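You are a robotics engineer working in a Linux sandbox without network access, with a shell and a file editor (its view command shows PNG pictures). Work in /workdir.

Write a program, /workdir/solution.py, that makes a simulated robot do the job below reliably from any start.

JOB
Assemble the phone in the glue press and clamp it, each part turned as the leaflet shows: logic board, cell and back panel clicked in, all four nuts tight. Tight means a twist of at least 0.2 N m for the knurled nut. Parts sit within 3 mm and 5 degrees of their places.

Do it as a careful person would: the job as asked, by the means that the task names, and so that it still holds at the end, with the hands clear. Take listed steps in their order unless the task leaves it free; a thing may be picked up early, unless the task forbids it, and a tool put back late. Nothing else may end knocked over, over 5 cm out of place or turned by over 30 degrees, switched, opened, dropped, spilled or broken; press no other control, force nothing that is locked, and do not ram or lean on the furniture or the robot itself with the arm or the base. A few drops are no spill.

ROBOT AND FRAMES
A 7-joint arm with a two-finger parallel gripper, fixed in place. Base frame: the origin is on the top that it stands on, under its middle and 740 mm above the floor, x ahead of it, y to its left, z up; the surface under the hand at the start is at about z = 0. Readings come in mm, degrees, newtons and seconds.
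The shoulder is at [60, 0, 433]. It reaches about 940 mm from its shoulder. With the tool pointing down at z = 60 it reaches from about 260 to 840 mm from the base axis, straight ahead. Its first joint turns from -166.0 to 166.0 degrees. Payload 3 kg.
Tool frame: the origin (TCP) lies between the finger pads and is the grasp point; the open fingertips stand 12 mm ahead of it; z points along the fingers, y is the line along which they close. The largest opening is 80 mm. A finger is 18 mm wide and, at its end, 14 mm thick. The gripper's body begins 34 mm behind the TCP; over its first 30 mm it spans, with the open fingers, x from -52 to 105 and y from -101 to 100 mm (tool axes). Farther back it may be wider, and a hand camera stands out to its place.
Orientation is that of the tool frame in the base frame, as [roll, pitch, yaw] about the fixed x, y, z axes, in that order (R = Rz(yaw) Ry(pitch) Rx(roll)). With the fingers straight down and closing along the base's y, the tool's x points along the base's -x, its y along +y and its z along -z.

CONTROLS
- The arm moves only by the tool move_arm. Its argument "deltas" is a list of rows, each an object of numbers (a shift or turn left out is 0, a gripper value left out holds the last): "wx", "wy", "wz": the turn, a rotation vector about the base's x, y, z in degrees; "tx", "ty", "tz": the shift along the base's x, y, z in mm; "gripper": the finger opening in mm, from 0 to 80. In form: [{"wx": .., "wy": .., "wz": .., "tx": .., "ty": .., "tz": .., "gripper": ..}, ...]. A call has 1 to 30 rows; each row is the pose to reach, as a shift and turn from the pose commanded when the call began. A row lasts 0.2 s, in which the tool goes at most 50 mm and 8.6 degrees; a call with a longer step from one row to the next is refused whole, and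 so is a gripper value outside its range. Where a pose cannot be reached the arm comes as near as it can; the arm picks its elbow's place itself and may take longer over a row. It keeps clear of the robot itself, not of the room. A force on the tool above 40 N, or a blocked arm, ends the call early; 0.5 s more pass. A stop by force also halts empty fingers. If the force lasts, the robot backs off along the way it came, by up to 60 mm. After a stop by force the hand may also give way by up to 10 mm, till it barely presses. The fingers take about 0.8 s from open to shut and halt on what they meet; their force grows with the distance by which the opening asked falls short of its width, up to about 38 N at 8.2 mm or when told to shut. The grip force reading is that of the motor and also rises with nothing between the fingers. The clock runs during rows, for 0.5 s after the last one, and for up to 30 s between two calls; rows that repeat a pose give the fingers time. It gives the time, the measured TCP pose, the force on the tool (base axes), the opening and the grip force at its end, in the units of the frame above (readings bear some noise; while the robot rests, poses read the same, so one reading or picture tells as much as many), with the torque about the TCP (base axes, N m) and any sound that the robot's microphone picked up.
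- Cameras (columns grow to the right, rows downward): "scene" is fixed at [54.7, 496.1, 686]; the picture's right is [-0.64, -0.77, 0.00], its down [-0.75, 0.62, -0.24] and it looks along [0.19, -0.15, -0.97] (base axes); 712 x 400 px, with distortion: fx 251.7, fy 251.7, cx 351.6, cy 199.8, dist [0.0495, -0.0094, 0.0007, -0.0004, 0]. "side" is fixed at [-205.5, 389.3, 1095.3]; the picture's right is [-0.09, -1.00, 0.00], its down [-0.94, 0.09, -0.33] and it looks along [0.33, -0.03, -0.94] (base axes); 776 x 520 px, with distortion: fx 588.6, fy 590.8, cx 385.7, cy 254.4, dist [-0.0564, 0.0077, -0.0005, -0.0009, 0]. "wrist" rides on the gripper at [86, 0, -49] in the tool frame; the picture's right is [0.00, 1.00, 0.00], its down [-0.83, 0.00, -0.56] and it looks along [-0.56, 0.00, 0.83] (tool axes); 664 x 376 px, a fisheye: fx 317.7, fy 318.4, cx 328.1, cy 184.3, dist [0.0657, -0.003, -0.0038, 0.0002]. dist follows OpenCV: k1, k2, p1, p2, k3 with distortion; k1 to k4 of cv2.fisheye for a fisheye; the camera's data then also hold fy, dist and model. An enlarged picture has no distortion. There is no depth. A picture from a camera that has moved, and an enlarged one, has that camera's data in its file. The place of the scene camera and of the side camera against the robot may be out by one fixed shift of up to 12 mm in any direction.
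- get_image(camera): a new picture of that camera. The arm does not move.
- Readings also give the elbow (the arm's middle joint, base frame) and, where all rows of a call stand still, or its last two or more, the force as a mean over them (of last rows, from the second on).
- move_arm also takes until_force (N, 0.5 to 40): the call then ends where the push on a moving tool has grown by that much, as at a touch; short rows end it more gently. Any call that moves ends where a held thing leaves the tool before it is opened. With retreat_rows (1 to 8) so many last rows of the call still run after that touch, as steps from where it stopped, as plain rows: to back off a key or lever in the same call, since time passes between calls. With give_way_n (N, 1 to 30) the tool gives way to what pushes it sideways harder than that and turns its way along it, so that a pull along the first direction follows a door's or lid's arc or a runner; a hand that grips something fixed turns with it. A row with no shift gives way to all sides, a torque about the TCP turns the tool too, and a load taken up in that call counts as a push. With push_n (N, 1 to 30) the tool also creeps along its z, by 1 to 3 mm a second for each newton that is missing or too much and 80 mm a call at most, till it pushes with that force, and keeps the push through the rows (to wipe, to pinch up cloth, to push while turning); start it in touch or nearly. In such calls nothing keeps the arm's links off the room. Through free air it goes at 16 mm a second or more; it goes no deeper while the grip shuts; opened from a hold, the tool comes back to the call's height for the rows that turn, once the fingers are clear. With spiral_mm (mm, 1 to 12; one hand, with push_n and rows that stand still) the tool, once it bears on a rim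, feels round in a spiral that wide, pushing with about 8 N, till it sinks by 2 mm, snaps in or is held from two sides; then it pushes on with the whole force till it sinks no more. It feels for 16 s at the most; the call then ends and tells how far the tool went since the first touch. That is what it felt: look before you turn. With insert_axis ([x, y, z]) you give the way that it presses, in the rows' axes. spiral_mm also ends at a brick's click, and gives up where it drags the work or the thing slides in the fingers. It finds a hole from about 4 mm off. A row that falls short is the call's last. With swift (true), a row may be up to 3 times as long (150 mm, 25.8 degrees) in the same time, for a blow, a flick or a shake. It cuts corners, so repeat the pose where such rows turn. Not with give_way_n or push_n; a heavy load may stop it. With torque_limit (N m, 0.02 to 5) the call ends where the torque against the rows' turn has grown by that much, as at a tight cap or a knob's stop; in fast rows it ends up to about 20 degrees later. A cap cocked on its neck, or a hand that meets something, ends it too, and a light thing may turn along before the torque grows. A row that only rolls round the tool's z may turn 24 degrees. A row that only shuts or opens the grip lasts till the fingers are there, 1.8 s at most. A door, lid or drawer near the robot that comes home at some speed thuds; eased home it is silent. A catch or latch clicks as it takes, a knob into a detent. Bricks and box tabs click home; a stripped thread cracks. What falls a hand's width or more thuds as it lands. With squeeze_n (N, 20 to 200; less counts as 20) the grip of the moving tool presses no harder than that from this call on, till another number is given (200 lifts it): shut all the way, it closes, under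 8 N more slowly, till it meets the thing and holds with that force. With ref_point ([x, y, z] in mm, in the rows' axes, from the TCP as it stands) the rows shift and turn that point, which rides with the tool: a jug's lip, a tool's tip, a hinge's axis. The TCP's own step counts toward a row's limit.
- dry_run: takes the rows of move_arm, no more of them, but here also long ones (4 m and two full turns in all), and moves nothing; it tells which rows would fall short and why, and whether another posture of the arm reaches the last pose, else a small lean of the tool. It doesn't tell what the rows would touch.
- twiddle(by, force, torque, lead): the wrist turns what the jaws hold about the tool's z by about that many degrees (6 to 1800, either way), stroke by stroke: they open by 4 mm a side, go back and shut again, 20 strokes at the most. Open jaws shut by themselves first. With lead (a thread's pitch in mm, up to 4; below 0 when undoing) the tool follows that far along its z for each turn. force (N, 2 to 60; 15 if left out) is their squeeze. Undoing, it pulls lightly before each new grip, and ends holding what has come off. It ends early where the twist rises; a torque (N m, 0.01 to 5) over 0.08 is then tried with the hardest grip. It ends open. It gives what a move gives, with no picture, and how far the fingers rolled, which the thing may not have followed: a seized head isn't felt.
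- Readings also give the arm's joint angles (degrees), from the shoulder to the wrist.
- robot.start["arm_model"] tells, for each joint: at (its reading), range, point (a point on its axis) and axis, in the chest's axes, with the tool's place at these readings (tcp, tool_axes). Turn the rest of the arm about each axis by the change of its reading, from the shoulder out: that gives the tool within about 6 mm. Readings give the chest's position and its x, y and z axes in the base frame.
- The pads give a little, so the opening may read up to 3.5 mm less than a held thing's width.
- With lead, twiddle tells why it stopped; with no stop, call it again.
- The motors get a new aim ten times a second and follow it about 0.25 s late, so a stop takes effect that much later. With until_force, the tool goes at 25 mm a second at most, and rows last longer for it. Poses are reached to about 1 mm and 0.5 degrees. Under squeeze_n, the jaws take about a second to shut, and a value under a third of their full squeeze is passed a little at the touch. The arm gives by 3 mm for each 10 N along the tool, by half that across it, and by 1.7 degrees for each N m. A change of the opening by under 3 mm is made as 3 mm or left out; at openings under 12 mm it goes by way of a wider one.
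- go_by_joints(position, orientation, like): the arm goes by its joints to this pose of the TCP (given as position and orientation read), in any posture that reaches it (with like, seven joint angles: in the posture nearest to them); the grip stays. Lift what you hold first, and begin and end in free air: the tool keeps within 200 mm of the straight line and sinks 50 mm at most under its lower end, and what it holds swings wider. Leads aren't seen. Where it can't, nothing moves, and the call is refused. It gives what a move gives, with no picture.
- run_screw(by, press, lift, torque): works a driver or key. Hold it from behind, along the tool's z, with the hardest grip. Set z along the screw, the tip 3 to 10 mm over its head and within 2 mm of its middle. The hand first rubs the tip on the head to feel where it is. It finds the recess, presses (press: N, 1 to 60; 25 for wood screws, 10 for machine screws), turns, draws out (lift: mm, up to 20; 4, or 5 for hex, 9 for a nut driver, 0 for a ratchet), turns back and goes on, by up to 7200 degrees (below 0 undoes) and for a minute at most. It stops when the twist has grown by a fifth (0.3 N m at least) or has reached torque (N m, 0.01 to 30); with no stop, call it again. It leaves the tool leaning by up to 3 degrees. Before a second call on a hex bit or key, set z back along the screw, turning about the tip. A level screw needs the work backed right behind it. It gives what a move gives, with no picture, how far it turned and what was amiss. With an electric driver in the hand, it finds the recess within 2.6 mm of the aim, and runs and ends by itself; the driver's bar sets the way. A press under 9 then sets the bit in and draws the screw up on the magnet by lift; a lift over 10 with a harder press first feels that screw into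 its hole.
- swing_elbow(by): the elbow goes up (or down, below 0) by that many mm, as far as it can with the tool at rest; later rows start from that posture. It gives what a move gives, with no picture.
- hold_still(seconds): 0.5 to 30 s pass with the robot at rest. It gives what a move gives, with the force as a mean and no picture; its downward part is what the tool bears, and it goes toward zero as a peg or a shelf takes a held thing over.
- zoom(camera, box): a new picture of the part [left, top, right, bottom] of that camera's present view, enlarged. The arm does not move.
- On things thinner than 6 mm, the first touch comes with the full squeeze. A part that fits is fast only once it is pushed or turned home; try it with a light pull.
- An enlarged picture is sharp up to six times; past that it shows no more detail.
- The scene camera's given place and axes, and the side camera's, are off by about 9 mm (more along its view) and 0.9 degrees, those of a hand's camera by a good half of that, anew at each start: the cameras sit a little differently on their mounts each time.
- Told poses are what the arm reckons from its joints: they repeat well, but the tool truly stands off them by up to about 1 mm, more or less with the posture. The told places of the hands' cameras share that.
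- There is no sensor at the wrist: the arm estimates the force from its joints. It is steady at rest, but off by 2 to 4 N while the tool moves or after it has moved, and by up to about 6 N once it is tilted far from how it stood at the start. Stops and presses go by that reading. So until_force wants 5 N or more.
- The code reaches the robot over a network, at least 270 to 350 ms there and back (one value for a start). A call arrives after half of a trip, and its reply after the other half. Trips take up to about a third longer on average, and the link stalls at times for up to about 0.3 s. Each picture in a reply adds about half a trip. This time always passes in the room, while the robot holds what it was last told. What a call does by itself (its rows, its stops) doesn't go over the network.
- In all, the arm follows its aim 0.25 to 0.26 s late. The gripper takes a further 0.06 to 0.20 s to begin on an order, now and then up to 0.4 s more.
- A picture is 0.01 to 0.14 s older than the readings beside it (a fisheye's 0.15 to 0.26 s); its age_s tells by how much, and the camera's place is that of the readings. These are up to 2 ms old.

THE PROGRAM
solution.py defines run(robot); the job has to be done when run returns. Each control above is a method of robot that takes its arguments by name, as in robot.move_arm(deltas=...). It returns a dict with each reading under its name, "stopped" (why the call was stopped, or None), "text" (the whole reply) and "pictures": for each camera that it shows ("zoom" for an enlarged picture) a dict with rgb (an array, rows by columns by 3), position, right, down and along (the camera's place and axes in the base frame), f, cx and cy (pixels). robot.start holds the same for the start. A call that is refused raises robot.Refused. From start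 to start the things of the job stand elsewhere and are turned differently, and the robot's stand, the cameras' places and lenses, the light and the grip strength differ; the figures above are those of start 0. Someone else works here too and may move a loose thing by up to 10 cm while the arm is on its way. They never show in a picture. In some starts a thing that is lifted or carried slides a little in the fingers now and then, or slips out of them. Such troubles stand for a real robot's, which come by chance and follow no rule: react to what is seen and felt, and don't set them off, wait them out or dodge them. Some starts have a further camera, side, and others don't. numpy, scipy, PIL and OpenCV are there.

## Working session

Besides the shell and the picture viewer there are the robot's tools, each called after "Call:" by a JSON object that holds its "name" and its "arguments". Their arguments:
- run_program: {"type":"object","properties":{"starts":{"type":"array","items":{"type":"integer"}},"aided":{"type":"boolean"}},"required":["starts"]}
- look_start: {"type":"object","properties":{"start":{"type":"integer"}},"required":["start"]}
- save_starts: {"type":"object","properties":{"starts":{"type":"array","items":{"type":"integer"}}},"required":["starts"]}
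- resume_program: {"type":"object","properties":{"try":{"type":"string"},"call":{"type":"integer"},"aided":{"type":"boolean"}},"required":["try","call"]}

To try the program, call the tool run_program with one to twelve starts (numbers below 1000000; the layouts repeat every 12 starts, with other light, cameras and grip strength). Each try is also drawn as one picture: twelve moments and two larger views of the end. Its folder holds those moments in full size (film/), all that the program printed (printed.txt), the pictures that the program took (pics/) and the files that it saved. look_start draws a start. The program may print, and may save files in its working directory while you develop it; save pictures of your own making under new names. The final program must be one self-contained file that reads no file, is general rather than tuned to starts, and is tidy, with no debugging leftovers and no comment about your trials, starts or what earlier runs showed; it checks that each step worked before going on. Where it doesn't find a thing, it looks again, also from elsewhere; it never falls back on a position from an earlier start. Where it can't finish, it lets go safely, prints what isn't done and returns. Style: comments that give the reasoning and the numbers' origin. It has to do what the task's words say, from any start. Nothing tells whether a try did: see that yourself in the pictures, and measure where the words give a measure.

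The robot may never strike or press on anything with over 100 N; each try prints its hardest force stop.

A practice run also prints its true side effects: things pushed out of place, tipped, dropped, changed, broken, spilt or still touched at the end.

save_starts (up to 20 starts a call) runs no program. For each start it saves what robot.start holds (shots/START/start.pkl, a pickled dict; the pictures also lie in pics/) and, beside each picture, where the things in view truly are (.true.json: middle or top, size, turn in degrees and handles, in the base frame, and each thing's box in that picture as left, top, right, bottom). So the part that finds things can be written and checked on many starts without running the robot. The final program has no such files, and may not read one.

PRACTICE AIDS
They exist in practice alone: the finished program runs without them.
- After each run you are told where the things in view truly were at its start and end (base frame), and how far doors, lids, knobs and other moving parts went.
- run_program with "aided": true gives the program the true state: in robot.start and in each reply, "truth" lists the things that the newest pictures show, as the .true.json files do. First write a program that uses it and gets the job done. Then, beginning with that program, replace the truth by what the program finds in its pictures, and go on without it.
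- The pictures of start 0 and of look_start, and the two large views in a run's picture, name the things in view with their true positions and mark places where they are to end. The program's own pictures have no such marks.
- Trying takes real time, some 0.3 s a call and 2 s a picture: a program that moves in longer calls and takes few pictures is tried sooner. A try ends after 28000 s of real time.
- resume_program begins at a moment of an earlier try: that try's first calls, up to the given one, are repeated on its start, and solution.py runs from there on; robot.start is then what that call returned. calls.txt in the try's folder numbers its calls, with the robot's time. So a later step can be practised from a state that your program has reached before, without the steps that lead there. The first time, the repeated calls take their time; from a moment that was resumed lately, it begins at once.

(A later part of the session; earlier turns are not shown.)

```bash
cd /workdir; cat src/h_*.py src/i_*.py
```

```text
# ----------------------------------------------------------------------------
# Getting about: routes through the joints' space, and places to look from.
# ----------------------------------------------------------------------------


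class Trouble(Exception):
    """A step did not work."""


class Pilot:
    def __init__(self, arm, room):
        self.arm, self.room, self.chain = arm, room, room.chain
        self.dice = np.random.default_rng(0)
        self.held = None        # the thing in the fingers
        self.hold = None        # its pose in the tool frame

    @property
    def load(self):
        return apply(self.hold, self.held.kind.skin) if self.held else None

    def look(self, point, field):
        """A picture in which the held thing counts as hiding what is behind it."""
        view = self.arm.look(point, field)
        if self.held:
            view.hand.add(self.held.kind.solid, self.arm.tcp @ self.hold, False)
        return view

    def ranked(self, tools, costs, seeds=None):
        """The numbers and postures of the poses that the arm reaches, the cheapest first."""
        joints, there = self.chain.solve(tools, seeds)
        costs = costs + self.chain.strain(joints) + np.abs(joints - self.arm.joints).max(1) / 150
        return [(k, joints[k]) for k in np.argsort(costs) if there[k]]

    def waypoints(self, start, end):
        """Postures along the way from one to another, but lifted and drawn in or out."""
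        seeds = np.linspace(start, end, 5)
        along = self.chain.forward(seeds)[0]
        tools, height = [], along[[0, -1], 2, 3].max()
        for tool in along:
            out = np.r_[tool[:2, 3] - self.chain.shoulder[:2], 0]
            tools += [shifted(tool, unit(out) * (r - norm(out)) + UP * (height + lift - tool[2, 3]))
                      for r in (norm(out), 0.8 * norm(out), 320, 420) for lift in (10, 60, 130, 220, 320)]
        joints, there = self.chain.solve(tools, np.repeat(seeds, len(tools) // len(seeds), 0))
        return joints[there]

    def route(self, start, end, clear):
        """The postures to stop at on the shortest way whose legs are clear. A leg is checked once it is wanted."""
        if clear(start, end):
            return [end]
        stops = np.array([start, end] + [q for q in self.waypoints(start, end) if clear(q, q)])
        places = self.chain.forward(stops)[0][:, :3, 3]
        lengths = np.linalg.norm(places[:, None] - places, axis=2) + np.abs(stops[:, None] - stops).max(2) + 100
        checked = set()
        while True:
            left, onward = dijkstra(lengths, indices=1, return_predecessors=True)
            if np.isinf(left[0]):
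                return []
            path = [0]
            while path[-1] != 1:
                a, b = path[-1], onward[path[-1]]
                if (a, b) not in checked and not clear(stops[a], stops[b]):
                    lengths[a, b] = lengths[b, a] = np.inf
                    break
                checked.add((a, b))
                path.append(b)
            else:
                return list(stops[path[1:]])

    def travel(self, goal, joints):
        """Go to the pose, in that posture, round all that is known to be in the way."""
        arm, obstacles, load, refused = self.arm, self.room.obstacles(self.held), self.load, []

        def clear(a, b):
            share = np.linspace(0, 1, int(np.abs(b - a).max() / 2) + 1 + (a is not b))[:, None]
            postures = a + (b - a) * share
            tools = self.chain.forward(postures)[0]
            path = tools[:, :3, 3]
            # go_by_joints refuses to stray by 200 mm or to sink by 50. Low down, a moved thing may stand anywhere.
            stray = np.linalg.norm(path - path[0] - (path[-1] - path[0]) * share, axis=1).max()
            lower_end = min(path[0, 2], path[-1, 2])
            return (stray < 170 and path[:, 2].min() > max(lower_end - 40, min(lower_end, 90) - 6)
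                    and not any(np.allclose(np.r_[a, b], leg, atol=1) for leg in refused)
                    and all(self.room.is_free(obstacles, tools[k], arm.gap, postures[k], spare, load)
                            for k in self.dice.permutation(len(tools))))

        for _ in range(5):
            for most in (9, 4):
                spare = min(min(self.room.slacks(obstacles, t, arm.gap, q, load, most))
                            for t, q in ((arm.tcp, arm.joints), (goal, joints))) - 1.5
                if route := self.route(arm.joints, joints, clear):
                    break
            for stop in route:
                leg = np.r_[arm.joints, stop]
                if not arm.go_by_joints(goal if stop is route[-1] else self.chain.forward(stop[None])[0][0], stop):
                    if arm.reply["stopped"]:
                        raise Trouble("stopped on the way: " + arm.reply["stopped"])
                    refused.append(leg)
                    break
            else:
                return bool(route)
        return False

    def go_to_view(self, point, tools, costs, seeds=None, spare=12):
        """Travel to the cheapest of the poses that is free and has the point in sight."""
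        walls, obstacles, load, tries = self.room.walls(), self.room.obstacles(self.held), self.load, 0
        for k, joints in self.ranked(tools, costs, seeds):
            hidden = walls.distance(point[None])[0] > 1 and walls.hides(point[None], (tools[k] @ MOUNT)[:3, 3])[0]
            if not hidden and self.room.is_free(obstacles, tools[k], self.arm.gap, joints, spare, load):
                tries += 1
                if self.travel(tools[k], joints):
                    return True
                if tries == 3:
                    break
        return False

    def go_to_see(self, point, distance, slant=0, pitches=(0, 15, 30), cost=lambda tool: 0):
        """Bring the camera to that distance from the point, to look down on it at about that slant."""
        tools, costs = [], []
        for lean, bearing in [(0, 0)] + [(s, b) for s in (15, 30, 45) for b in range(0, 360, 45)]:
            sight = (pose(yaw=bearing) @ twist(turn=(0, lean, 0)))[:3, 2]
            for turned in (hand((0, 0, 0), yaw, pitch) for yaw in range(0, 360, 30) for pitch in pitches):
                camera = turned @ MOUNT
                right, down, along = -sight @ camera[:3, :3]
                # The fingers come into the picture 17 degrees below its middle.
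                if abs(right) < 0.4 and -0.6 < down < 0.1:
                    tools.append(shifted(turned, point + distance * sight - camera[:3, 3]))
                    costs.append(abs(lean - slant) / 10 + 4 * (1 - along) + cost(tools[-1]))
        return self.go_to_view(point, tools, np.array(costs))

    def go_to_peek(self, point, hover, joints):
        """Go near the hover pose, to see the point along another line of sight: two lines give its depth."""
        first = unit((hover @ MOUNT)[:3, 3] - point)
        tools, costs = [], []
        for shift in [(0, 0, 60)] + [apply(pose(yaw=yaw), (out, 0, up)) for yaw in range(0, 360, 30)
                                     for out in (50, 90) for up in (25, 60, 100)]:
            tool = shifted(hover, shift)
            camera = tool @ MOUNT
            sight = unit(camera[:3, 3] - point)
            right, down, along = -sight @ camera[:3, :3]
            if abs(right) < 0.6 and -0.6 < down < 0.15:
                tools.append(tool)
                costs.append(max(0, 0.5 - norm(sight - first)) * 15 + 4 * (1 - sight[2]) + norm(shift) / 100)
        # A little chance in the choice gets a second look out of a glare.
        return bool(tools) and self.go_to_view(point, tools, costs + self.dice.random(len(costs)) / 2, joints, 6)
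# ----------------------------------------------------------------------------
# Choosing how to hold a thing, so that the hand has room both where it lies and where it goes.
# ----------------------------------------------------------------------------

# Far things are reached only with the fingers leaning out, things beside the robot's mount with them
# leaning in. Leaning the other way, past 35 degrees, would put the camera on the table; past 57, the back.
PITCHES = (0, 8, -8, 16, -16, 24, -24, 30, -30, 35, -35, 41, 46, 50, 54, 57)
OPEN_TO_TAKE, OPEN_TO_LEAVE = 7.0, 3.5      # beyond the thing's width; the jaws make no step under 3 mm
CARRY = STUD_TOP + 8                        # the height of a load's underside on its way
MOST_DROP = 15.0                            # from the guides' tops to the chassis's floor, and a little

# A pose to work at: its posture, the shift that takes the hand clear, and how far a load has to fall from it.
Way = namedtuple("Way", "cost tool joints back drop")
NO_WAY = Way(np.inf, None, None, None, 0)


def fingers_at(point, yaw, pitch):
    """The tool pose whose fingertips reach down to the point. Leaning fingers work with their lower corner."""
    side, corner = np.copysign(1, pitch), np.interp(abs(pitch), (0, 24, 48, 72), (-9, -3, 0.5, 3.5))
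    return pose(*point, yaw) @ hand((side * corner, 0, 0), 0, pitch) @ twist((9 * side, 0, -TIP))


def lean_cost(tools):
    lean = np.degrees(np.arccos(np.clip(-tools[..., 2, 2], -1, 1)))
    return lean / 25 + (lean / 35) ** 2


def grips_of(kind):
    """Tool poses in the thing's frame, the widths that they span, and costs for being off its middle or shallow."""
    found = []
    for yaw in (0, 90, 180, 270) if kind.period else (0,):
        length, width = kind.size[1::-1] if yaw % 180 else kind.size[:2]
        step = 3 if length < 40 else 6
        steps = int((length / 2 - 3) / step) if kind.period else 0
        for off in np.arange(-steps, steps + 1) * step if width + OPEN_TO_TAKE < 80 else ():
            for pitch in PITCHES:
                for rank, bite in enumerate(kind.bites):
                    tool = pose(yaw=yaw) @ fingers_at((off, 0, kind.top - bite), 0, pitch)
                    found.append((tool @ twist((0, -jaw_middle(width), 0)), width,
                                  4 * abs(off) / length + 1.6 * rank ** 3))
    return [np.array(column) for column in zip(*found)]


def turns_of(kind):
    """A round thing may be taken, and put down, at any turn."""
    return np.array([pose(yaw=yaw) for yaw in ((0,) if kind.period else range(0, 360, 10))])


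class Planner:
    def __init__(self, room):
        self.room, self.chain = room, room.chain
        self.failed = []        # tool poses that did not work: the next try should be a different one

    def postures(self, tools, weight=1.0):
        """Postures for an array of tool poses, and their costs: endless where the arm does not reach."""
        joints, there = self.chain.solve(tools.reshape(-1, 4, 4))
        costs = np.where(there, self.chain.strain(joints), np.inf).reshape(tools.shape[:-2])
        for tool in self.failed:
            costs += 4 * np.exp(-(((tools - tool)[..., :3, :] / (0.4, 0.4, 0.4, 25)) ** 2).sum((-2, -1)))
        return joints.reshape(costs.shape + (7,)), costs + weight * lean_cost(tools)

    @staticmethod
    def cheapest(judge, tools, joints, costs):
        """The best of the ways that `judge` makes of the poses; it can only add to their costs."""
        best = NO_WAY
        for k in np.argsort(costs):
            if costs[k] >= best.cost:
                break
            best = min(best, judge(costs[k], tools[k], joints[k]), key=lambda way: way.cost)
        return best

    def leaves(self, obstacles, tool, joints, gap, back):
        """Whether the hand can go straight back from the pose by that shift."""
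        tools = [shifted(tool, back * share) for share in (0.3, 0.6, 1)]
        postures, there = self.chain.solve(tools, joints)
        return (there.all() and np.abs(postures - joints).max() < 40
                and all(self.room.is_free(obstacles, t, gap, q, 0.5) for t, q in zip(tools, postures)))

    def taker(self, thing, width):
        """A judge of poses to take the thing from."""
        # A thing that reaches no higher than a tray lies on the table itself.
        low = apply(thing.place, thing.kind.skin)[:, 2].max() < TRAY_TOP + 1
        obstacles, gap = self.room.obstacles(floor=0 if low else TRAY_TOP), width + OPEN_TO_TAKE

        def judge(cost, tool, joints):
            for way in (UP, -tool[:3, 2]) if self.room.is_free(obstacles, tool, gap, joints, 1) else ():
                back = way * max(40, (CARRY - thing.place[2, 3]) / max(way[2], 0.6))
                if self.leaves(obstacles, tool, joints, gap, back):
                    slack = min(self.room.slacks(obstacles, tool, gap, joints, most=3))
                    return Way(cost + (3 - slack) / 2, tool, joints, back, 0)
            return NO_WAY
        return judge

    def putter(self, thing, place, width):
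        """A judge of poses to put the thing down from. Where the fingers have no room, they let go higher up."""
        obstacles, gap = self.room.obstacles(thing, 0), width + OPEN_TO_LEAVE + 1.5

        def judge(cost, tool, joints):
            def free(drop):
                return self.room.is_free(obstacles, shifted(tool, UP * drop), gap, joints, 0.7)

            low, drop = 0.0, 0.0 if free(0) else MOST_DROP
            if drop and not free(drop):
                return NO_WAY
            while drop - low > 0.3:
                low, drop = (low, (low + drop) / 2) if free((low + drop) / 2) else ((low + drop) / 2, drop)
            tool, back = shifted(tool, UP * drop), UP * max(25, CARRY - place[2, 3] - drop)
            return Way(cost + 0.4 * drop, tool, joints, back, drop) if self.leaves(
                obstacles, tool, joints, gap, back) else NO_WAY
        return judge

    def way_to_take(self, thing, place=None):
        """The best way to take the thing, with the cost of then putting it at the place, and the width held."""
        (grips, widths, costs), turns = grips_of(thing.kind), turns_of(thing.kind)
        takes = thing.place @ turns @ grips[:, None]
        takes = (takes, *self.postures(takes))
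        least = costs + takes[2].min(1)
        if place is not None:
            puts = place @ turns @ grips[:, None]
            puts = (puts, *self.postures(puts, 2))
            least += puts[2].min(1)
        takers = {width: self.taker(thing, width) for width in set(widths)}
        putters = {width: self.putter(thing, place, width) for width in set(widths)}
        best = NO_WAY, 0
        for k in np.argsort(least):
            if least[k] >= best[0].cost:
                break
            way = self.cheapest(takers[widths[k]], *(part[k] for part in takes))
            cost = costs[k] + way.cost
            if place is not None and cost < best[0].cost:
                cost += self.cheapest(putters[widths[k]], *(part[k] for part in puts)).cost
            if cost < best[0].cost:
                best = way._replace(cost=cost), widths[k]
        return best

    def way_to_put(self, thing, hold, width, places):
        """The best way to put the thing, as it is held, at one of the places."""
        tools = (np.array(places)[:, None] @ turns_of(thing.kind) @ inv(hold)).reshape(-1, 4, 4)
        return self.cheapest(self.putter(thing, places[0], width), tools, *self.postures(tools, 2))

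    def way_to_touch(self, point, without, leeway, drag=(0, 0, 0)):
        """The best way to set the shut fingertips on a point in the press, or within the leeway of it."""
        obstacles, yaw = self.room.obstacles(without, 0), yaw_of(self.room.press)
        tools = np.array([hand(point, yaw + turn, pitch) @ twist((9 * np.sign(pitch), 0, -TIP))
                          for turn in range(0, 360, 30) for pitch in PITCHES[:11]])
        joints, costs = self.postures(tools, 4)
        shifts = np.dstack(np.meshgrid(*(np.linspace(-x, x, 5) for x in leeway), [0])).reshape(-1, 3)
        shifts = np.unique(shifts, axis=0) @ self.room.press[:3, :3].T

        def judge(cost, tool, joints):
            free = all(self.room.is_free(obstacles, t, 0, joints, 1.5) for t in (tool, shifted(tool, drag)))
            back = UP * (CARRY - point[2])
            return Way(cost, tool, joints, back, 0) if free and self.leaves(obstacles, tool, joints, 0, back) else NO_WAY

        return self.cheapest(judge, [shifted(tool, shift) for tool in tools for shift in shifts],
                             np.repeat(joints, len(shifts), 0),
                             (costs[:, None] + np.linalg.norm(shifts, axis=1) / 4).ravel())

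    def way_to_turn(self, nut):
        """The best stroke for turning a nut clockwise: the way to its start, and the poses along it."""
        obstacles, gap = self.room.obstacles(), NUT.size[0] + OPEN_TO_TAKE
        # At this height the pads have the nut's rim all the way down the thread.
        point, best = nut.place[:3, 3] + UP, (NO_WAY, [])
        for pitch in PITCHES[:11]:
            tools = np.array([fingers_at(point, -7.5 * k, pitch) for k in range(48)])
            tools = tools @ twist((0, -jaw_middle(NUT.size[0]), 0))
            joints, costs = self.postures(tools, 2)
            if costs.min() + 2 > best[0].cost:
                continue
            costs += [0 if np.isfinite(cost) and self.room.is_free(obstacles, tool, gap, q, 2) else np.inf
                      for tool, q, cost in zip(tools, joints, costs)]
            for first in range(48):
                for steps in (22, 16, 12, 8, 5):        # under half a turn: a row's turn counts from the call's start
                    run = (first + np.arange(steps + 1)) % 48
                    cost = costs[run].mean() + 44 / steps
                    if (cost < best[0].cost and np.abs(np.diff(joints[run], axis=0)).max() < 15
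                            and self.leaves(obstacles, tools[first], joints[first], gap, 30 * UP)):
                        best = Way(cost, tools[first], joints[first], 30 * UP, 0), tools[run]
        return best
```

```bash
cd /workdir; cat src/j_*.py src/l_*.py
```

```text
# ----------------------------------------------------------------------------
# Finding out where everything is.
# ----------------------------------------------------------------------------


class Scout:
    def __init__(self, pilot):
        self.pilot, self.arm, self.room = pilot, pilot.arm, pilot.room
        self.mirages = []       # things that a close look did not bear out
        self.last_seen = None   # where a missing thing was
        self.overview = []      # the newest pictures of the whole table

    def press_from_above(self, spots):
        """A picture of the press and its pose in it, looked for round each spot in turn."""
        for spot in spots:
            if not self.pilot.go_to_see(spot, 440):
                continue
            for _, guess in search(PRESS, self.pilot.look(spot, 560), spot, 560, 0, 2):
                view = self.pilot.look(guess[:3, 3], 320)
                place, support = find_press(view, guess[:3, 3], 320)
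                if support > 0.45:
                    # The arrow is the only light patch on the dark base.
                    ends = [apply(place, at_height(patch_points(rect(5, 8, x)), BASE_TOP)) for x in (-77, 77)]
                    light = [sample(view.rgb, view.project(end)).mean() for end in ends]
                    return view, place @ pose(yaw=180 * (light[1] > light[0]))
        raise Trouble("the press was not found")

    def leaflet_from_above(self):
        """A picture of the leaflet and its pose. It is the one tall thing on the table."""
        press = self.room.press
        for x in (0, 100, -100):
            middle = apply(press, (x, 270, 135))
            if self.pilot.go_to_see(middle, 440, 15, cost=lambda tool: (inv(press) @ tool @ MOUNT)[1, 3] / 100):
                view = self.pilot.look(middle, 700)
                score, place = find_leaflet(view, press)
                if score > 0.4:
                    return view, place
        raise Trouble("the leaflet was not found")

    def calibrate_camera(self):
        """Look at the press from four sides: where it seems to move, the camera is off on its mount."""
        views, places, tried = [], [], []

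        def sameness(tool):
            return max((tool[:2, 0] @ other[:2, 0] for other in tried), default=0) * 6

        for distance, slant in ((260, 15), (200, 15), (220, 30), (200, 15)) * 2:
            middle = apply(self.room.press, (0, 0, 20))
            if len(views) < 4 and self.pilot.go_to_see(middle, distance, slant, (0,), sameness):
                tried.append(self.arm.tcp)
                view = self.pilot.look(middle, 230)
                place, support = find_press(view, middle, 260)
                if support > 0.78:
                    views.append(view)
                    places.append(place @ pose(yaw=180 * (place[:2, 0] @ self.room.press[:2, 0] < 0)))
                    self.arm.fix, press, _ = calibrate(views, places)
                    self.room.set_press(pose(*press[:3, 3], yaw_of(press)))
        if len(views) < 2:
            raise Trouble("the wrist camera does not show the press clearly")

    def survey(self, pictures):
        """Find the press, the leaflet and all the parts. The start's pictures only tell where to look first."""
        hints = sorted((hit for picture in pictures for hit in search(PRESS, View(picture), (300, 0), 1800, 0, 2)),
                       key=lambda hit: -hit[0])
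        view, press = self.press_from_above([place[:3, 3] for _, place in hints[:3]] + [
            apply(pose(yaw=yaw), (450, 0, 0)) for yaw in (0, 40, -40, 80, -80, 120, -120)])
        self.arm.fix, press, _ = calibrate([view], [press])
        self.room.set_press(pose(*press[:2, 3], 0, yaw_of(press)))
        view, leaflet = self.leaflet_from_above()
        self.room.set_leaflet(leaflet, 20)
        self.calibrate_camera()
        self.scan(0)
        view.camera = view.told @ self.arm.fix
        leaflet, support = fit(LEAFLET, leaflet, [view] + self.overview, (6, 6, 0.5, 0.2, 0.2, 1.5), self.room.stand)
        self.room.set_leaflet(leaflet, 4 if support > 0.6 else 10)
        self.take_stock(self.overview, KINDS)

    def scan(self, attempt):
        """Pictures of the table, which is 1300 x 830 mm with the press near its middle; each attempt from elsewhere."""
        columns = (-400, -200, 0, 200, 400) if attempt % 2 == 0 else (-500, -300, -100, 100, 300, 500)
        rows = (190, -80) if attempt % 2 == 0 else (260, 30, -200)
        self.overview = []
        for k, x in enumerate(columns):
            for y in rows[::(-1) ** k]:
                spot = apply(self.room.press, (x, y, 10))
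                if self.pilot.go_to_see(spot, 330, 15 * min(attempt, 2), (15, 30)):
                    self.overview.append(self.pilot.look(spot, 430))

    def take_stock(self, views, kinds, anyhow=False):
        """Note the things of these kinds that are missing and that the views show; anyhow: at any height."""
        room = self.room
        for kind in kinds:
            others = Shape().add(PRESS.solid, room.press, False)
            for thing in room.things:
                others.add(thing.kind.solid, thing.place, False)

            def doubt(place):
                known, refuted = (sum(norm(place[:2, 3] - thing.place[:2, 3]) < 0.6 * min(kind.size[:2])
                                      for thing in things if thing.kind is kind) for things in (room.things, self.mirages))
                on_another = others.hides(place[None, :3, 3] * (1, 1, 0), place[:3, 3] + 100 * UP)[0]
                return 0 if known else 0.6 ** (refuted + on_another)

            wanted = kind.count - len(room.of(kind))
            levels = (RAIL_TOP, TRAY_TOP / 2)[::1 if kind.period else -1][:1 + anyhow]
            for place in sightings(kind, views, room.walls(), wanted, doubt, levels) if wanted else ():
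                # Of the turns that look alike, take the one that is laid out as it is to be built in.
                alike = kind.period or 1
                off = yaw_of(place) - yaw_of(room.press)
                room.things.append(Thing(kind, place @ pose(yaw=wrap(off, alike) - off)))

    def miss(self, thing):
        self.room.things.remove(thing)
        self.last_seen = thing.place[:3, 3]

    def seek(self, kind):
        """Find a missing thing: first round the place where it was, from two sides, then on the whole table."""
        count, near, self.last_seen = len(self.room.of(kind)), self.last_seen, None
        for distance, slant in ((300, 0), (330, 30)) if near is not None else ():
            spot = np.r_[near[:2], 10]
            if self.pilot.go_to_see(spot, distance, slant):
                self.take_stock([self.pilot.look(spot, 330)], [kind], True)
                if len(self.room.of(kind)) > count:
                    return
        for attempt in range(3):
            self.scan(attempt)
            self.take_stock(self.overview, [kind], True)
            if len(self.room.of(kind)) > count:
                return
        raise Trouble(f"no {kind.name} was found")

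    def measure(self, thing, views):
        """Update a loose thing's pose from close pictures. False if they, or the newest, do not show it."""
        kind, screen = thing.kind, self.room.screen(thing)
        place, sure = examine(kind, thing.place, views, screen, 0.7 if kind.period else 0.83)
        if tilt_of(place) < 3:
            level = min(self.room.press[2, 3] + np.array([0, TRAY_TOP, RAIL_TOP]), key=lambda z: abs(z - place[2, 3]))
            flat = judge(kind, pose(*place[:2, 3], level, yaw_of(place)), views, screen, (2, 2, 0.4, 0.3, 0.3, 2), 4)
            place, sure = flat if flat[1] > sure - 0.08 else (place, sure)
        if sure < 0.45 or fit(kind.shape, place, views[-1:], (0.3,) * 6, screen, tries=1)[1] < 0.35:
            return False
        thing.place = place if kind.period else place @ pose(yaw=yaw_of(inv(place) @ thing.place))
        return True

    def measure_press(self, views, inside):
        """Update the press's pose from close pictures, with `inside` by the chassis in it. False if unclear."""
        room = self.room
        chassis = room.of(CHASSIS)[0] if inside else None
        shape, seat = (CHASSIS.shape, chassis.seat) if inside else (PRESS.shape, np.eye(4))
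        place, support = fit(shape, room.press @ seat, views, (1, 1, 0.5, 0.1, 0.1, 0.4),
                             room.screen(chassis or PRESS), 0.7, 4)
        if support > 0.45:
            room.set_press(pose(*(place @ inv(seat))[:3, 3], yaw_of(place)))
        return support > 0.45

    def find_press_again(self):
        _, place = self.press_from_above([self.room.press[:3, 3]])
        self.room.set_press(pose(*place[:2, 3], self.room.press[2, 3], yaw_of(place)))

    def measure_hold(self):
        """Update how the held thing sits in the fingers."""
        pilot, kind = self.pilot, self.pilot.held.kind
        grip = self.arm.tcp @ twist((0, 0, TIP - 2))
        place = self.arm.tcp @ pilot.hold
        shape = Shape().add(kind.shape, inv(grip) @ place)
        view = self.arm.look(apply(place, (0, 0, kind.top / 2)), 2.4 * kind.radius + 16)
        best = fit(shape, grip, [view], (0.5, 1, 0.25, 1, 1, 1.5), None, 0.7, 3)
        if best[1] < 0.7:
            # It has slid: the pads leave it free only to shift in their plane and to pivot.
            slid = fit(shape, grip, [view], (4, 0.5, 3, 1, 12, 1.5), None, 0.75, 24)
            best = slid if slid[1] > best[1] + 0.08 else best
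        if best[1] > 0.35:
            hold = inv(self.arm.tcp) @ best[0] @ inv(grip) @ place
            pilot.hold = hold if kind.period else hold @ pose(yaw=yaw_of(inv(hold) @ pilot.hold))
        return best[1] > 0.35

    def tie_heights(self, rise):
        """The fingertips found the press that much higher than the pictures did: so is the camera, then."""
        self.arm.fix = twist(MOUNT[2, :3] * -rise) @ self.arm.fix
        self.room.set_press(shifted(self.room.press, UP * rise))

    def bare_spots(self, thing):
        """Spots on the table with room for the thing and the hand, which a new picture shows to be bare."""
        room, radius = self.room, thing.kind.radius + 8
        spots = np.dstack(np.meshgrid(np.arange(-540, 541, 30), np.arange(-270, 361, 30), [0])).reshape(-1, 3)
        spots = apply(room.press, spots)
        reach = np.linalg.norm(spots[:, :2] - room.chain.shoulder[:2], axis=1)
        space = np.minimum(room.screen(thing).distance(spots + 10 * UP, 200) - radius - 20,
                           room.walls().distance(spots + 70 * UP, 200) - radius - 70)
        costs = np.abs(reach - 480) / 100 - np.minimum(space, 60) / 30
        left = [k for k in np.argsort(costs) if space[k] > 0 and 280 < reach[k] < 740]
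        while left:
            middle = spots[left[0]]
            near = [k for k in left if norm(spots[k] - middle) < 100]
            left = [k for k in left if k not in near]
            if self.pilot.go_to_see(middle, 330):
                view = self.pilot.look(middle, 200 + 2 * radius)
                yield from [spots[k] for k in near if is_bare(view, spots[k], radius)][:6:2]
# ----------------------------------------------------------------------------
# The job.
# ----------------------------------------------------------------------------


class Job:
    def __init__(self, robot):
        self.arm, self.room = Arm(robot), Room(robot.start)
        self.pilot = Pilot(self.arm, self.room)
        self.scout = Scout(self.pilot)
        self.hands = Hands(self.scout)
        self.to_do = ([(f"{kind.name} in its place", self.build_in, kind, seat) for kind, seat in STEPS]
                      + [("nut tight", self.tighten, seat) for kind, seat in STEPS if kind is NUT] * 2)     # then once more

    def seated(self, seat):
        return next((thing for thing in self.room.things if thing.seat is seat), None)

    def build_in(self, kind, seat):
        room, hands = self.room, self.hands
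        while not self.seated(seat):
            if not self.pilot.held:
                if len(room.of(kind)) < kind.count:
                    self.scout.seek(kind)
                loose = [thing for thing in room.of(kind) if thing.seat is None]
                if len(loose) > 1:
                    loose.sort(key=lambda thing: hands.planner.way_to_take(thing, room.press @ seat)[0].cost)
                hands.take(loose[0], room.press @ seat)
            if not hands.put(seat):
                hands.set_aside(room.press @ seat)
                raise Trouble("it has to be taken another way")
        hands.make_fast(self.seated(seat))

    def tighten(self, seat):
        self.hands.tighten(self.seated(seat))

    def recover(self):
        """Get clear after a step has failed, and note a load that is gone."""
        arm, pilot = self.arm, self.pilot
        if self.hands.latest:
            self.hands.planner.failed.append(self.hands.latest.tool)
        if pilot.held and not self.hands.holds():
            thing, pilot.held = pilot.held, None
            thing.place = arm.tcp @ pilot.hold
            self.scout.miss(thing)
        if not pilot.held and arm.gap > 3:
            arm.grip(min(80, arm.gap + OPEN_TO_LEAVE))
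        arm.feel(shifted(arm.tcp, UP * max(0, CARRY + 30 - arm.tcp[2, 3])), 5, 15)

    def work(self):
        while self.to_do:
            name, step, *details = self.to_do[0]
            for attempt in range(10):
                try:
                    step(*details)
                    break
                except (Trouble, self.arm.robot.Refused) as trouble:
                    print(f"{name}: {trouble}")
                    self.recover()
            else:
                raise Trouble(f"gave up on: {name}")
            self.to_do.pop(0)
            self.hands.latest, self.hands.planner.failed = None, []

    def finish(self):
        """Let go of what is held, and take the hand up and away."""
        try:
            if self.pilot.held:
                self.hands.set_aside()
        except Trouble:
            self.hands.let_go()
        self.arm.move(shifted(self.arm.aim, UP * max(0, 180 - self.arm.aim[2, 3])), step=25)


def run(robot):
    job = Job(robot)
    try:
        # The leaflet is 270 mm high, and the hand may start beside it.
        job.arm.move(shifted(job.arm.aim, UP * max(0, 380 - job.arm.aim[2, 3])))
        job.scout.survey(robot.start["pictures"].values())
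        job.work()
    except (Trouble, robot.Refused) as trouble:
        print(trouble)
    try:
        job.finish()
    except (Trouble, robot.Refused) as trouble:
        print(trouble)
    print("Not done: " + ", ".join(step[0] for step in job.to_do) if job.to_do else "Done.")
```

```bash
cd /workdir; cat src/k_*.py; cat dev/hook.py
```

```text
# ----------------------------------------------------------------------------
# Taking, putting, pressing and turning.
# ----------------------------------------------------------------------------


def differ(a, b, mm, degrees):
    return norm(a[:3, 3] - b[:3, 3]) > mm or norm(turn_between(a, b)) > degrees


def tips_height(tool):
    return apply(tool, [(-9, 0, TIP), (9, 0, TIP)])[:, 2].min()


class Hands:
    def __init__(self, scout):
        self.scout, self.pilot, self.arm, self.room = scout, scout.pilot, scout.arm, scout.room
        self.planner = Planner(self.room)
        self.width = 0.0        # of the held thing between the pads
        self.latest = None      # the way last tried

    def hover(self, way):
        if way.tool is None:
            raise Trouble("the hand has no room there")
        self.latest = way
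        goal = shifted(way.tool, way.back)
        if not self.pilot.travel(goal, self.room.chain.solve([goal], way.joints)[0][0]):
            raise Trouble("no free route was found")

    def peek(self, way, point, field):
        """A list with a picture from beside the way's hover pose, if there is room for one."""
        there = self.pilot.go_to_peek(point, shifted(way.tool, way.back), way.joints)
        return [self.pilot.look(point, field)] if there else []

    def holds(self):
        return abs(self.arm.gap - (self.width - 1)) < 2.5       # the pads give by about 1 mm

    def check_hold(self):
        if not self.holds():
            raise Trouble("it is no longer in the fingers")

    def take(self, thing, place):
        """Pick the thing up; if it can be done, in such a way that it can be put at the place."""
        field, views = 2.4 * thing.kind.radius + 40, []
        for _ in range(5):
            way, self.width = self.planner.way_to_take(thing, place)
            if way.tool is None:
                way, self.width = self.planner.way_to_take(thing)
            planned = thing.place
            if way.tool is None:
                for slant in (0, 30):
                    if self.pilot.go_to_see(thing.middle, 200, slant):
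                        views.append(self.pilot.look(thing.middle, field))
            else:
                self.arm.grip(self.width + OPEN_TO_TAKE)
                views += self.peek(way, thing.middle, field)
                if self.scout.measure(thing, views[-2:]) and differ(planned, thing.place, 6, 10):
                    continue
                self.hover(way)
                views.append(self.pilot.look(thing.middle, field))
            if not self.scout.measure(thing, views[-3:]):
                # It may have been moved between the pictures.
                views, planned = views[-1:], np.eye(4)
                if not self.scout.measure(thing, views):
                    self.scout.mirages.append(thing)
                    self.scout.miss(thing)
                    raise Trouble("it is not where it was seen")
            if way.tool is not None and not differ(planned, thing.place, 6, 10):
                way = self.planner.taker(thing, self.width)(0, thing.place @ inv(planned) @ way.tool, way.joints)
                if way.tool is not None:
                    return self.grasp(thing, way)
        raise Trouble("no way was found to take it")

    def grasp(self, thing, way):
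        arm, back = self.arm, unit(way.back)
        arm.move(shifted(way.tool, 30 * back), step=15, rest=0)
        if not arm.feel(shifted(way.tool, 5 * back), 4):
            arm.settle(way.tool, back, 0.6)
        if norm(arm.tcp[:3, 3] - way.tool[:3, 3]) > 2:
            arm.move(shifted(way.tool, way.back), step=10)
            raise Trouble("the fingers met something beside it")
        arm.grip(0)
        if not self.holds():
            arm.grip(self.width + OPEN_TO_TAKE)
            arm.move(shifted(way.tool, way.back), step=10)
            raise Trouble("the fingers did not shut on it")
        self.pilot.held, self.pilot.hold = thing, inv(arm.tcp) @ thing.place
        arm.move(shifted(arm.aim, way.back), step=10)
        self.check_hold()

    def release(self, way, place, seat=None):
        thing, self.pilot.held = self.pilot.held, None
        thing.place, thing.seat = place, seat
        self.arm.grip(self.width + OPEN_TO_LEAVE)
        self.arm.move(shifted(self.arm.aim, way.back), step=10)

    def put(self, seat):
        """Put the held thing in its seat. False if that can't be done the way it is held."""
        arm, pilot, room, thing = self.arm, self.pilot, self.room, self.pilot.held
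        inside = seat[2, 3] == FLOOR
        mouth = RIM if inside else STUD_TOP if thing.kind in (SLEEVE, BAR, NUT) else GUIDE_TOP
        views, jams = [], 0
        for _ in range(8):
            self.check_hold()
            way = self.planner.way_to_put(thing, pilot.hold, self.width, [room.press @ seat])
            if way.tool is None:
                return False
            spot, hold = apply(room.press, seat[:3, 3] * (0.7, 0.7, 1)), pilot.hold
            planned = inv(room.press) @ way.tool @ hold
            views = views or self.peek(way, spot, 170)
            self.hover(way)
            self.check_hold()
            if not self.scout.measure_hold():
                return False
            if differ(hold, pilot.hold, 3, 5):
                continue
            if not self.scout.measure_press(views + [pilot.look(spot, 170)], inside):
                self.scout.find_press_again()
                views = []
                continue
            # After a jam, aim a little aside, by turns to all sides.
            tool = shifted(room.press @ planned @ inv(pilot.hold), pose(yaw=137 * jams)[:3, 0] * 0.3 * max(0, jams - 1))
            above = max(0, mouth + 1.5 - seat[2, 3] - way.drop)
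            if not arm.feel(shifted(tool, UP * (above + 3)), 5) and not arm.settle(shifted(tool, UP * above), UP, 0.3):
                if above:
                    arm.feel(shifted(arm.aim, -UP * (above + (not way.drop))), 2)
            self.check_hold()
            if arm.tcp[2, 3] - tool[2, 3] < 3:      # a part that clicks rests 1.4 mm high till then
                self.release(way, room.press @ seat, seat)
                return True
            jams += 1
            arm.move(shifted(tool, way.back), step=10)
        raise Trouble("it does not go into its seat")

    def set_aside(self, goal=None):
        """Put the held thing down, where it lay or on a bare spot, so that it can be taken anew for the goal."""
        arm, thing = self.arm, self.pilot.held
        origin = thing.place
        for place in self.places_aside(thing):
            way = self.planner.way_to_put(thing, self.pilot.hold, self.width, [place])
            thing.place = place
            useful = way.cost < 9 and (goal is None or self.planner.way_to_take(thing, goal)[0].cost < 16)
            thing.place = origin
            if useful:
                self.hover(way)
                # A bare spot may be on a tray.
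                touches = (arm.feel(shifted(way.tool, UP * (TRAY_TOP + 4)), 5)
                           or arm.feel(shifted(way.tool, -UP * (5 + way.drop)), 1.5))
                self.check_hold()
                if touches:
                    return self.release(way, upright(thing.kind, arm.tcp @ self.pilot.hold))
                self.lift_off(way)
        raise Trouble("no place was found to put it down")

    def places_aside(self, thing):
        """The thing's rails, if it came from there; then bare spots, with it facing the arm as the press does."""
        def bearing(point):
            return np.degrees(np.arctan2(*(point - self.room.chain.shoulder)[1::-1]))

        if abs(thing.place[2, 3] - RAIL_TOP) < 3:
            yield thing.place
        for spot in self.scout.bare_spots(thing):
            yaw = yaw_of(self.room.press) + bearing(spot) - bearing(self.room.press[:3, 3])
            yield from (pose(*spot, yaw + turn) for turn in ((0, 45, -45) if thing.kind.period else (0,)))

    def let_go(self):
        """Lower the held thing till it touches, wherever that is, and let go."""
        self.arm.feel(shifted(self.arm.aim, -UP * self.arm.aim[2, 3]), 4)
        self.release(Way(0, None, None, 60 * UP, 0), self.arm.tcp @ self.pilot.hold)

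    def inspect(self, thing, views):
        """How the thing lies against its seat, as a pose in the press's axes. One that is far off counts as loose."""
        kind, seat, screen = thing.kind, self.room.press @ thing.seat, self.room.screen(thing)
        place, sure = judge(kind, seat, views, screen, (1.5, 1.5, 0.7, 2, 2, 3), 4)
        if sure < 0.45 and len(views) > 1:
            place, sure = surest([(place, sure), examine(kind, seat, views, screen)])
        off = inv(seat) @ place
        near = norm(off[:2, 3]) < 7 and tilt_of(off) < 40 and abs(wrap(yaw_of(off), kind.period or 1)) < 20
        return off if sure > 0.4 and near else None

    def look_into_press(self, thing):
        """Inspect the thing from two sides."""
        field, views = max(90, 2.4 * thing.kind.radius + 30), []
        for slant in (15, 30):
            last = self.arm.tcp
            if self.pilot.go_to_see(thing.middle, 170, slant, cost=lambda tool: norm(turn_between(tool, last)) / 20 + (
                    4 * (unit(views[0].eye - thing.middle) @ unit((tool @ MOUNT)[:3, 3] - thing.middle) > 0.93)
                    if views else 0)):
                views.append(self.pilot.look(thing.middle, field))
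        self.scout.measure_press(views, thing.seat[2, 3] == FLOOR)
        off = self.inspect(thing, views)
        if off is None:
            self.scout.miss(thing)
            raise Trouble("it does not lie in its seat")
        return off

    def touch(self, thing, height, drag=np.zeros(3)):
        """Set the shut fingertips on the thing, which is to be that high in the press. Gives the way there."""
        point = apply(self.room.press, (*thing.seat[:2, 3], height))
        leeway = np.minimum(thing.kind.size[:2] / 2 + 2, 10) * (thing.kind in LOOSE_FITS) + 2
        way = self.planner.way_to_touch(point, None if thing.kind is CHASSIS else thing, leeway, drag)
        self.arm.grip(0)
        self.hover(way)
        if not self.arm.feel(shifted(way.tool, 5 * UP), 5):
            self.arm.feel(shifted(way.tool, -6 * UP), 1)
        return way

    def lift_off(self, way):
        self.arm.move(shifted(way.tool, way.back), step=15)

    def stands_proud(self, thing):
        """Whether the fingertips find the thing higher than it would be in its seat."""
        top = FLOOR if thing.kind is CHASSIS else max(RIM, thing.seat[2, 3] + thing.kind.top)
        way = self.touch(thing, top + 2)
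        proud = tips_height(self.arm.tcp) - self.room.press[2, 3] - top
        self.lift_off(way)
        if thing.kind is CHASSIS and abs(proud) < 2:
            self.scout.tie_heights(proud)
            return False
        return proud > (0.8 if thing.kind in LOOSE_FITS else 1.5)       # a rib is 2.3 mm high

    def clicks(self, thing):
        """Press the thing home, no harder than it takes. True if it clicks, or is found to be down already."""
        arm, snaps, top = self.arm, self.arm.snaps, thing.seat[2, 3] + thing.kind.top
        way = self.touch(thing, top - 0.3)
        for force in (12, 19, 27, 35):
            if arm.snaps == snaps:
                # The arm gives by 0.3 mm for each newton.
                arm.move(shifted(arm.aim, -UP * (0.3 * force + 5)), step=0.7, until_force=force)
        proud = tips_height(arm.tcp) - self.room.press[2, 3] - top
        self.lift_off(way)
        return arm.snaps > snaps or proud < 0.6         # it rests 1.4 mm high till it clicks

    def rub(self, thing, off, count):
        """Drag a thing that rests on a rib or a wall toward its seat, so that it falls in."""
        toward = -off[:3, 3] * (1, 1, 0)
        # If the pictures' way has failed twice, try all round.
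        drag = self.room.press[:3, :3] @ (unit(toward) * (norm(toward) + 1) if count % 3 < 2 and norm(toward) > 0.3
                                          else 2 * pose(yaw=137 * count)[:3, 0])
        top = FLOOR if thing.kind is CHASSIS else max(RIM, thing.seat[2, 3] + thing.kind.top)
        way = self.touch(thing, top + 2, drag)
        self.arm.move(self.arm.aim, self.arm.aim, shifted(self.arm.aim, drag), step=0.5, rest=2, push_n=4)
        self.lift_off(way)

    def make_fast(self, thing):
        """See that the thing lies in its seat, and press it home if it is one that clicks."""
        kind = thing.kind
        off = self.inspect(thing, [self.pilot.look(thing.middle, 2.4 * kind.radius + 30)])
        for count in range(9):
            if off is None or count:
                off = self.look_into_press(thing)
            if kind in (SLEEVE, BAR, NUT):      # threaded on its stud, it can be nowhere else
                return
            if count:
                self.rub(thing, off, count - 1)
            if self.clicks(thing) if kind in CLICK_FITS else not self.stands_proud(thing):
                return
        raise Trouble("it does not go home")

    def tighten(self, nut):
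        """Turn the nut down, stroke by stroke, till three grips in a row meet the twist at once."""
        arm, gap = self.arm, NUT.size[0] + OPEN_TO_TAKE
        way, stroke = self.planner.way_to_turn(nut)
        arm.grip(gap)
        self.hover(way)
        if arm.feel(way.tool, 4):
            raise Trouble("the fingers met something beside the nut")
        before, stops, self.width = nut.turned, 0, NUT.size[0]
        while stops < 3:
            if nut.turned > before + 11 * 360:
                raise Trouble("the nut turns without getting tight")
            arm.grip(0)
            self.check_hold()
            # The thread's pitch is 1 mm. The reading is noisy, so the limit is well over the 0.2 N m asked;
            # but once the thread's 6.2 turns are used up, it must be one at which a weak grip does not slip.
            free = arm.move(*(shifted(tool, -UP * k * 7.5 / 360) for k, tool in enumerate(stroke) if k),
                            torque_limit=0.33 if nut.turned < 7.5 * 360 else 0.23)
            angle = norm(turn_between(way.tool, arm.tcp))
            nut.turned += angle
            stops = 0 if free else stops + 1 if angle < 40 else 1
            arm.grip(gap)
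            arm.move(*stroke[:max(1, int(angle / 7.5)):3][::-1], turn=24, swift=True)
        self.lift_off(way)
# ---- development hook: logging, checkpoints ----
import pickle,time,os,functools,traceback,glob
np.set_printoptions(precision=2,suppress=True,linewidth=200)
def sh(T): return np.r_[T[:3,3],Rotation.from_matrix(T[:3,:3]).as_euler('xyz',degrees=True)]
class G: n=0; t=0; log=None; depth=0; job=None; views=0; truth=[]; t0=time.time(); last=None
def L(*a): G.log.write(f'{G.n:4d} {G.t:6.0f} '+' '*G.depth+' '.join(f'{x:.2f}' if isinstance(x,(float,np.floating)) else str(x) for x in a)+'\n'); G.log.flush()
class Spy:
    def __init__(s,r): s.r=r; s.start=r.start; s.Refused=r.Refused
    def __getattr__(s,k):
        def f(**kw):
            try: x=getattr(s.r,k)(**kw)
            except s.r.Refused as e: L('!REFUSED',k,str(e)[:30],G.last['joint angles'],np.round(kw.get('like',0)),np.round(kw.get('position',0))); raise
            G.n+=1; G.t=x.get('time',G.t); G.last=x
            if x.get('truth'): G.truth=x['truth']
            odd=[l[:110] for l in x['text'].split('\n') if l.startswith('heard') or 'out of reach' in l]
            st=x.get('stopped')
            if st or odd:
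                calm=st and ('as much as was asked' in st or 'torque grew' in st)
                L('.' if calm and not odd else '!',k,(st or '')[:25 if calm else 150] if not calm else st[-22:],odd or '',np.array(x['position']),np.array(x['ft_force']),'gap',x['finger_gap'],*(('tq',x['wrist_torque'],x['grasp_force']) if 'torque_limit' in kw else ()))
            return x
        return f
def trace(cls,name,pre=None,post=None):
    old=getattr(cls,name)
    @functools.wraps(old)
    def new(*a,**k):
        if pre: L(name,*pre(*a,**k))
        G.depth+=bool(pre); t=time.process_time()
        try: r=old(*a,**k)
        except Exception as e:
            G.depth-=bool(pre); L('!',name,'raised',repr(e)); raise
        G.depth-=bool(pre)
        said=post and post(r,*a,**k)
        if said is not None: L(name,'->',*said,f'[{time.process_time()-t:.0f}s]' if time.process_time()-t>4 else '')
        return r
    setattr(cls,name,new)
_look=Arm.look
def look(s,point,field):
    v=_look(s,point,field); v.no=G.n
    d={k:x for k,x in v.__dict__.items() if k not in('_tones','hand','rgb')}; d.update(solids=v.hand.solids,boxes=v.hand.boxes,tcp=s.tcp,truth=G.truth)
    os.makedirs('views',exist_ok=True); pickle.dump(d,open(f'views/{G.n}.pkl','wb')); cv2.imwrite(f'views/{G.n}.png',v.rgb[:,:,::-1],[cv2.IMWRITE_PNG_COMPRESSION,1])
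    return v
Arm.look=look
FITS=[]
_fit=fit
def fit(shape,guess,views,spread,screen=None,enough=.8,tries=8):
    r=_fit(shape,guess,views,spread,screen,enough,tries); FITS.append(r); return r
_judge=judge
def judge(*a):
    r=_judge(*a); SURE.append(r[1]); return r
SURE=[]
def sup(): s=[round(f[1],2) for f in FITS[-3:]]; n=len(FITS); FITS.clear(); u=max(SURE,default=0); SURE.clear(); return f'sup{s}/{n} sure {u:.2f}'
def wy(w): return 'NONE' if w.tool is None else f'cost {w.cost:.1f} lean {180-tilt_of(w.tool):.0f} drop {w.drop:.1f} q {np.round(w.joints).astype(int)}'
def nos(V): return [v.no for v in V]
trace(Planner,'way_to_take',None,lambda r,s,t,p=None:(wy(r[0]),'w',r[1],'' if r[0].tool is None else sh(inv(t.place)@r[0].tool).round()))
trace(Planner,'way_to_put',None,lambda r,*a:(wy(r),))
trace(Planner,'way_to_touch',None,lambda r,s,p,*a:(wy(r),'' if r.tool is None else sh(inv(s.room.press)@r.tool).round(1)))
trace(Planner,'way_to_turn',None,lambda r,*a:(wy(r[0]),len(r[1])))
trace(Scout,'measure',None,lambda r,s,t,V:(r,nos(V),sh(t.place),sup()))
trace(Scout,'measure_press',None,lambda r,s,V,i:(r,nos(V),sh(s.room.press)[[0,1,2,5]],sup()))
trace(Scout,'calibrate_camera',None,lambda r,s:(sh(s.arm.fix),sh(s.room.press),sup()))
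trace(Scout,'take_stock',None,lambda r,s,V,k,*a:(nos(V),[(t.kind.name[:4],*sh(t.place)[[0,1,2,5]].round().astype(int).tolist(),int(tilt_of(t.place))) for t in s.room.things if t.kind in k],sup()))
trace(Scout,'tie_heights',None,lambda r,s,x:(x,))
trace(Scout,'seek',lambda s,k:(k.name,s.last_seen))
trace(Scout,'find_press_again',lambda s:())
_mh=Scout.measure_hold
def mh(s):
    h=s.pilot.hold; r=_mh(s); L('measure_hold ->',r,[G.n],sh(inv(h)@s.pilot.hold),sup()); return r
Scout.measure_hold=mh
trace(Arm,'settle',None,lambda r,s,g,b,w:(r,s.tcp[:3,3]-g[:3,3],turn_between(g,s.tcp)))
trace(Hands,'take',lambda s,t,p:(t.kind.name,))
trace(Hands,'grasp',None,lambda r,s,*a:('gap',s.arm.gap,s.width,s.arm.reply['grasp_force']))
trace(Hands,'put',lambda s,seat:())
trace(Hands,'set_aside',lambda s,g=None:())
trace(Hands,'release',lambda s,w,p,seat=None:(sh(inv(p)@s.arm.tcp@s.pilot.hold),))
trace(Hands,'inspect',None,lambda r,s,t,V:(nos(V),None if r is None else sh(r),sup()))
trace(Hands,'touch',None,lambda r,s,t,*a:(tips_height(s.arm.tcp)-s.room.press[2,3],))
trace(Hands,'stands_proud',None,lambda r,*a:(r,))
trace(Hands,'clicks',None,lambda r,*a:(r,))
trace(Hands,'rub',lambda s,t,o,c:(c,))
trace(Hands,'tighten',lambda s,n:(),lambda r,s,n:(n.turned,))
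trace(Pilot,'route',None,lambda r,s,a,b,c:(len(r),a.round(),b.round()) if len(r)>2 or not r else None)
KN={k.name:k for k in KINDS}
def save_state(j):
    seats=[s for k,s in STEPS]
    st=dict(n=G.n,fix=j.arm.fix,aim=j.arm.aim,press=j.room.press,beyond=j.room.beyond.__dict__,left=len(j.to_do),overview=nos(j.scout.overview),dir=getattr(G,'dir',os.getcwd()),
      things=[(t.kind.name,t.place,next((i for i,s in enumerate(seats) if s is t.seat),None)) for t in j.room.things])
    pickle.dump(st,open(f'state{G.n}.pkl','wb'))
def load_view(d,no):
    x=pickle.load(open(f'{d}/views/{no}.pkl','rb')); v=View.__new__(View); v.__dict__.update(x); v._tones={}; v.hand=Shape(); v.hand.solids=x['solids']; v.hand.boxes=x['boxes']
    v.rgb=cv2.imread(f'{d}/views/{no}.png')[:,:,::-1].copy(); return v
def load_state(j,st):
    j.arm.fix=st['fix']; j.room.press=st['press']; j.room.beyond.__dict__.update(st['beyond']); j.to_do=j.to_do[len(j.to_do)-st['left']:]; j.arm.aim=st['aim']
    for n,p,i in st['things']:
        t=Thing(KN[n],p); t.seat=None if i is None else STEPS[i][1]; j.room.things.append(t)
    j.scout.overview=[load_view(st['dir'],no) for no in st['overview']]; G.dir=st['dir']
STOP_AT=0
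class Todo(list):
    def pop(s,k):
        r=list.pop(s,k); save_state(G.job); L('== done',r[0],f'real {time.time()-G.t0:.0f} cpu {time.process_time():.0f}')
        if len(s)<=STOP_AT: s.clear()
        return r
_work=Job.work
def work(j):
    G.job=j; j.to_do=Todo(j.to_do); save_state(j); L('== start',f'real {time.time()-G.t0:.0f} cpu {time.process_time():.0f}'); _work(j)
Job.work=work
_run=run
def run(robot):
    G.log=open('log.txt','w'); spy=Spy(robot)
    try:
        if 'pictures' in robot.start and 'wrist' in robot.start['pictures'] and robot.start['time']==0: return _run(spy)
        d,n=open('/workdir/dev/resume.txt').read().split(); st=pickle.load(open(f'/workdir/runs/{d}/state{n}.pkl','rb')); G.n=int(n)
        s0=pickle.load(open(f"/workdir/shots/{int(d.split('start')[1])%12}/start.pkl",'rb'))
        spy.start=dict(s0,**{k:v for k,v in robot.start.items() if k!='pictures'}); spy.start['pictures']=spy.get_image(camera='wrist')['pictures']
        j=Job(spy); load_state(j,st); j.work(); j.finish()
    except Exception:
        L(traceback.format_exc()); print(traceback.format_exc()[-600:])
```

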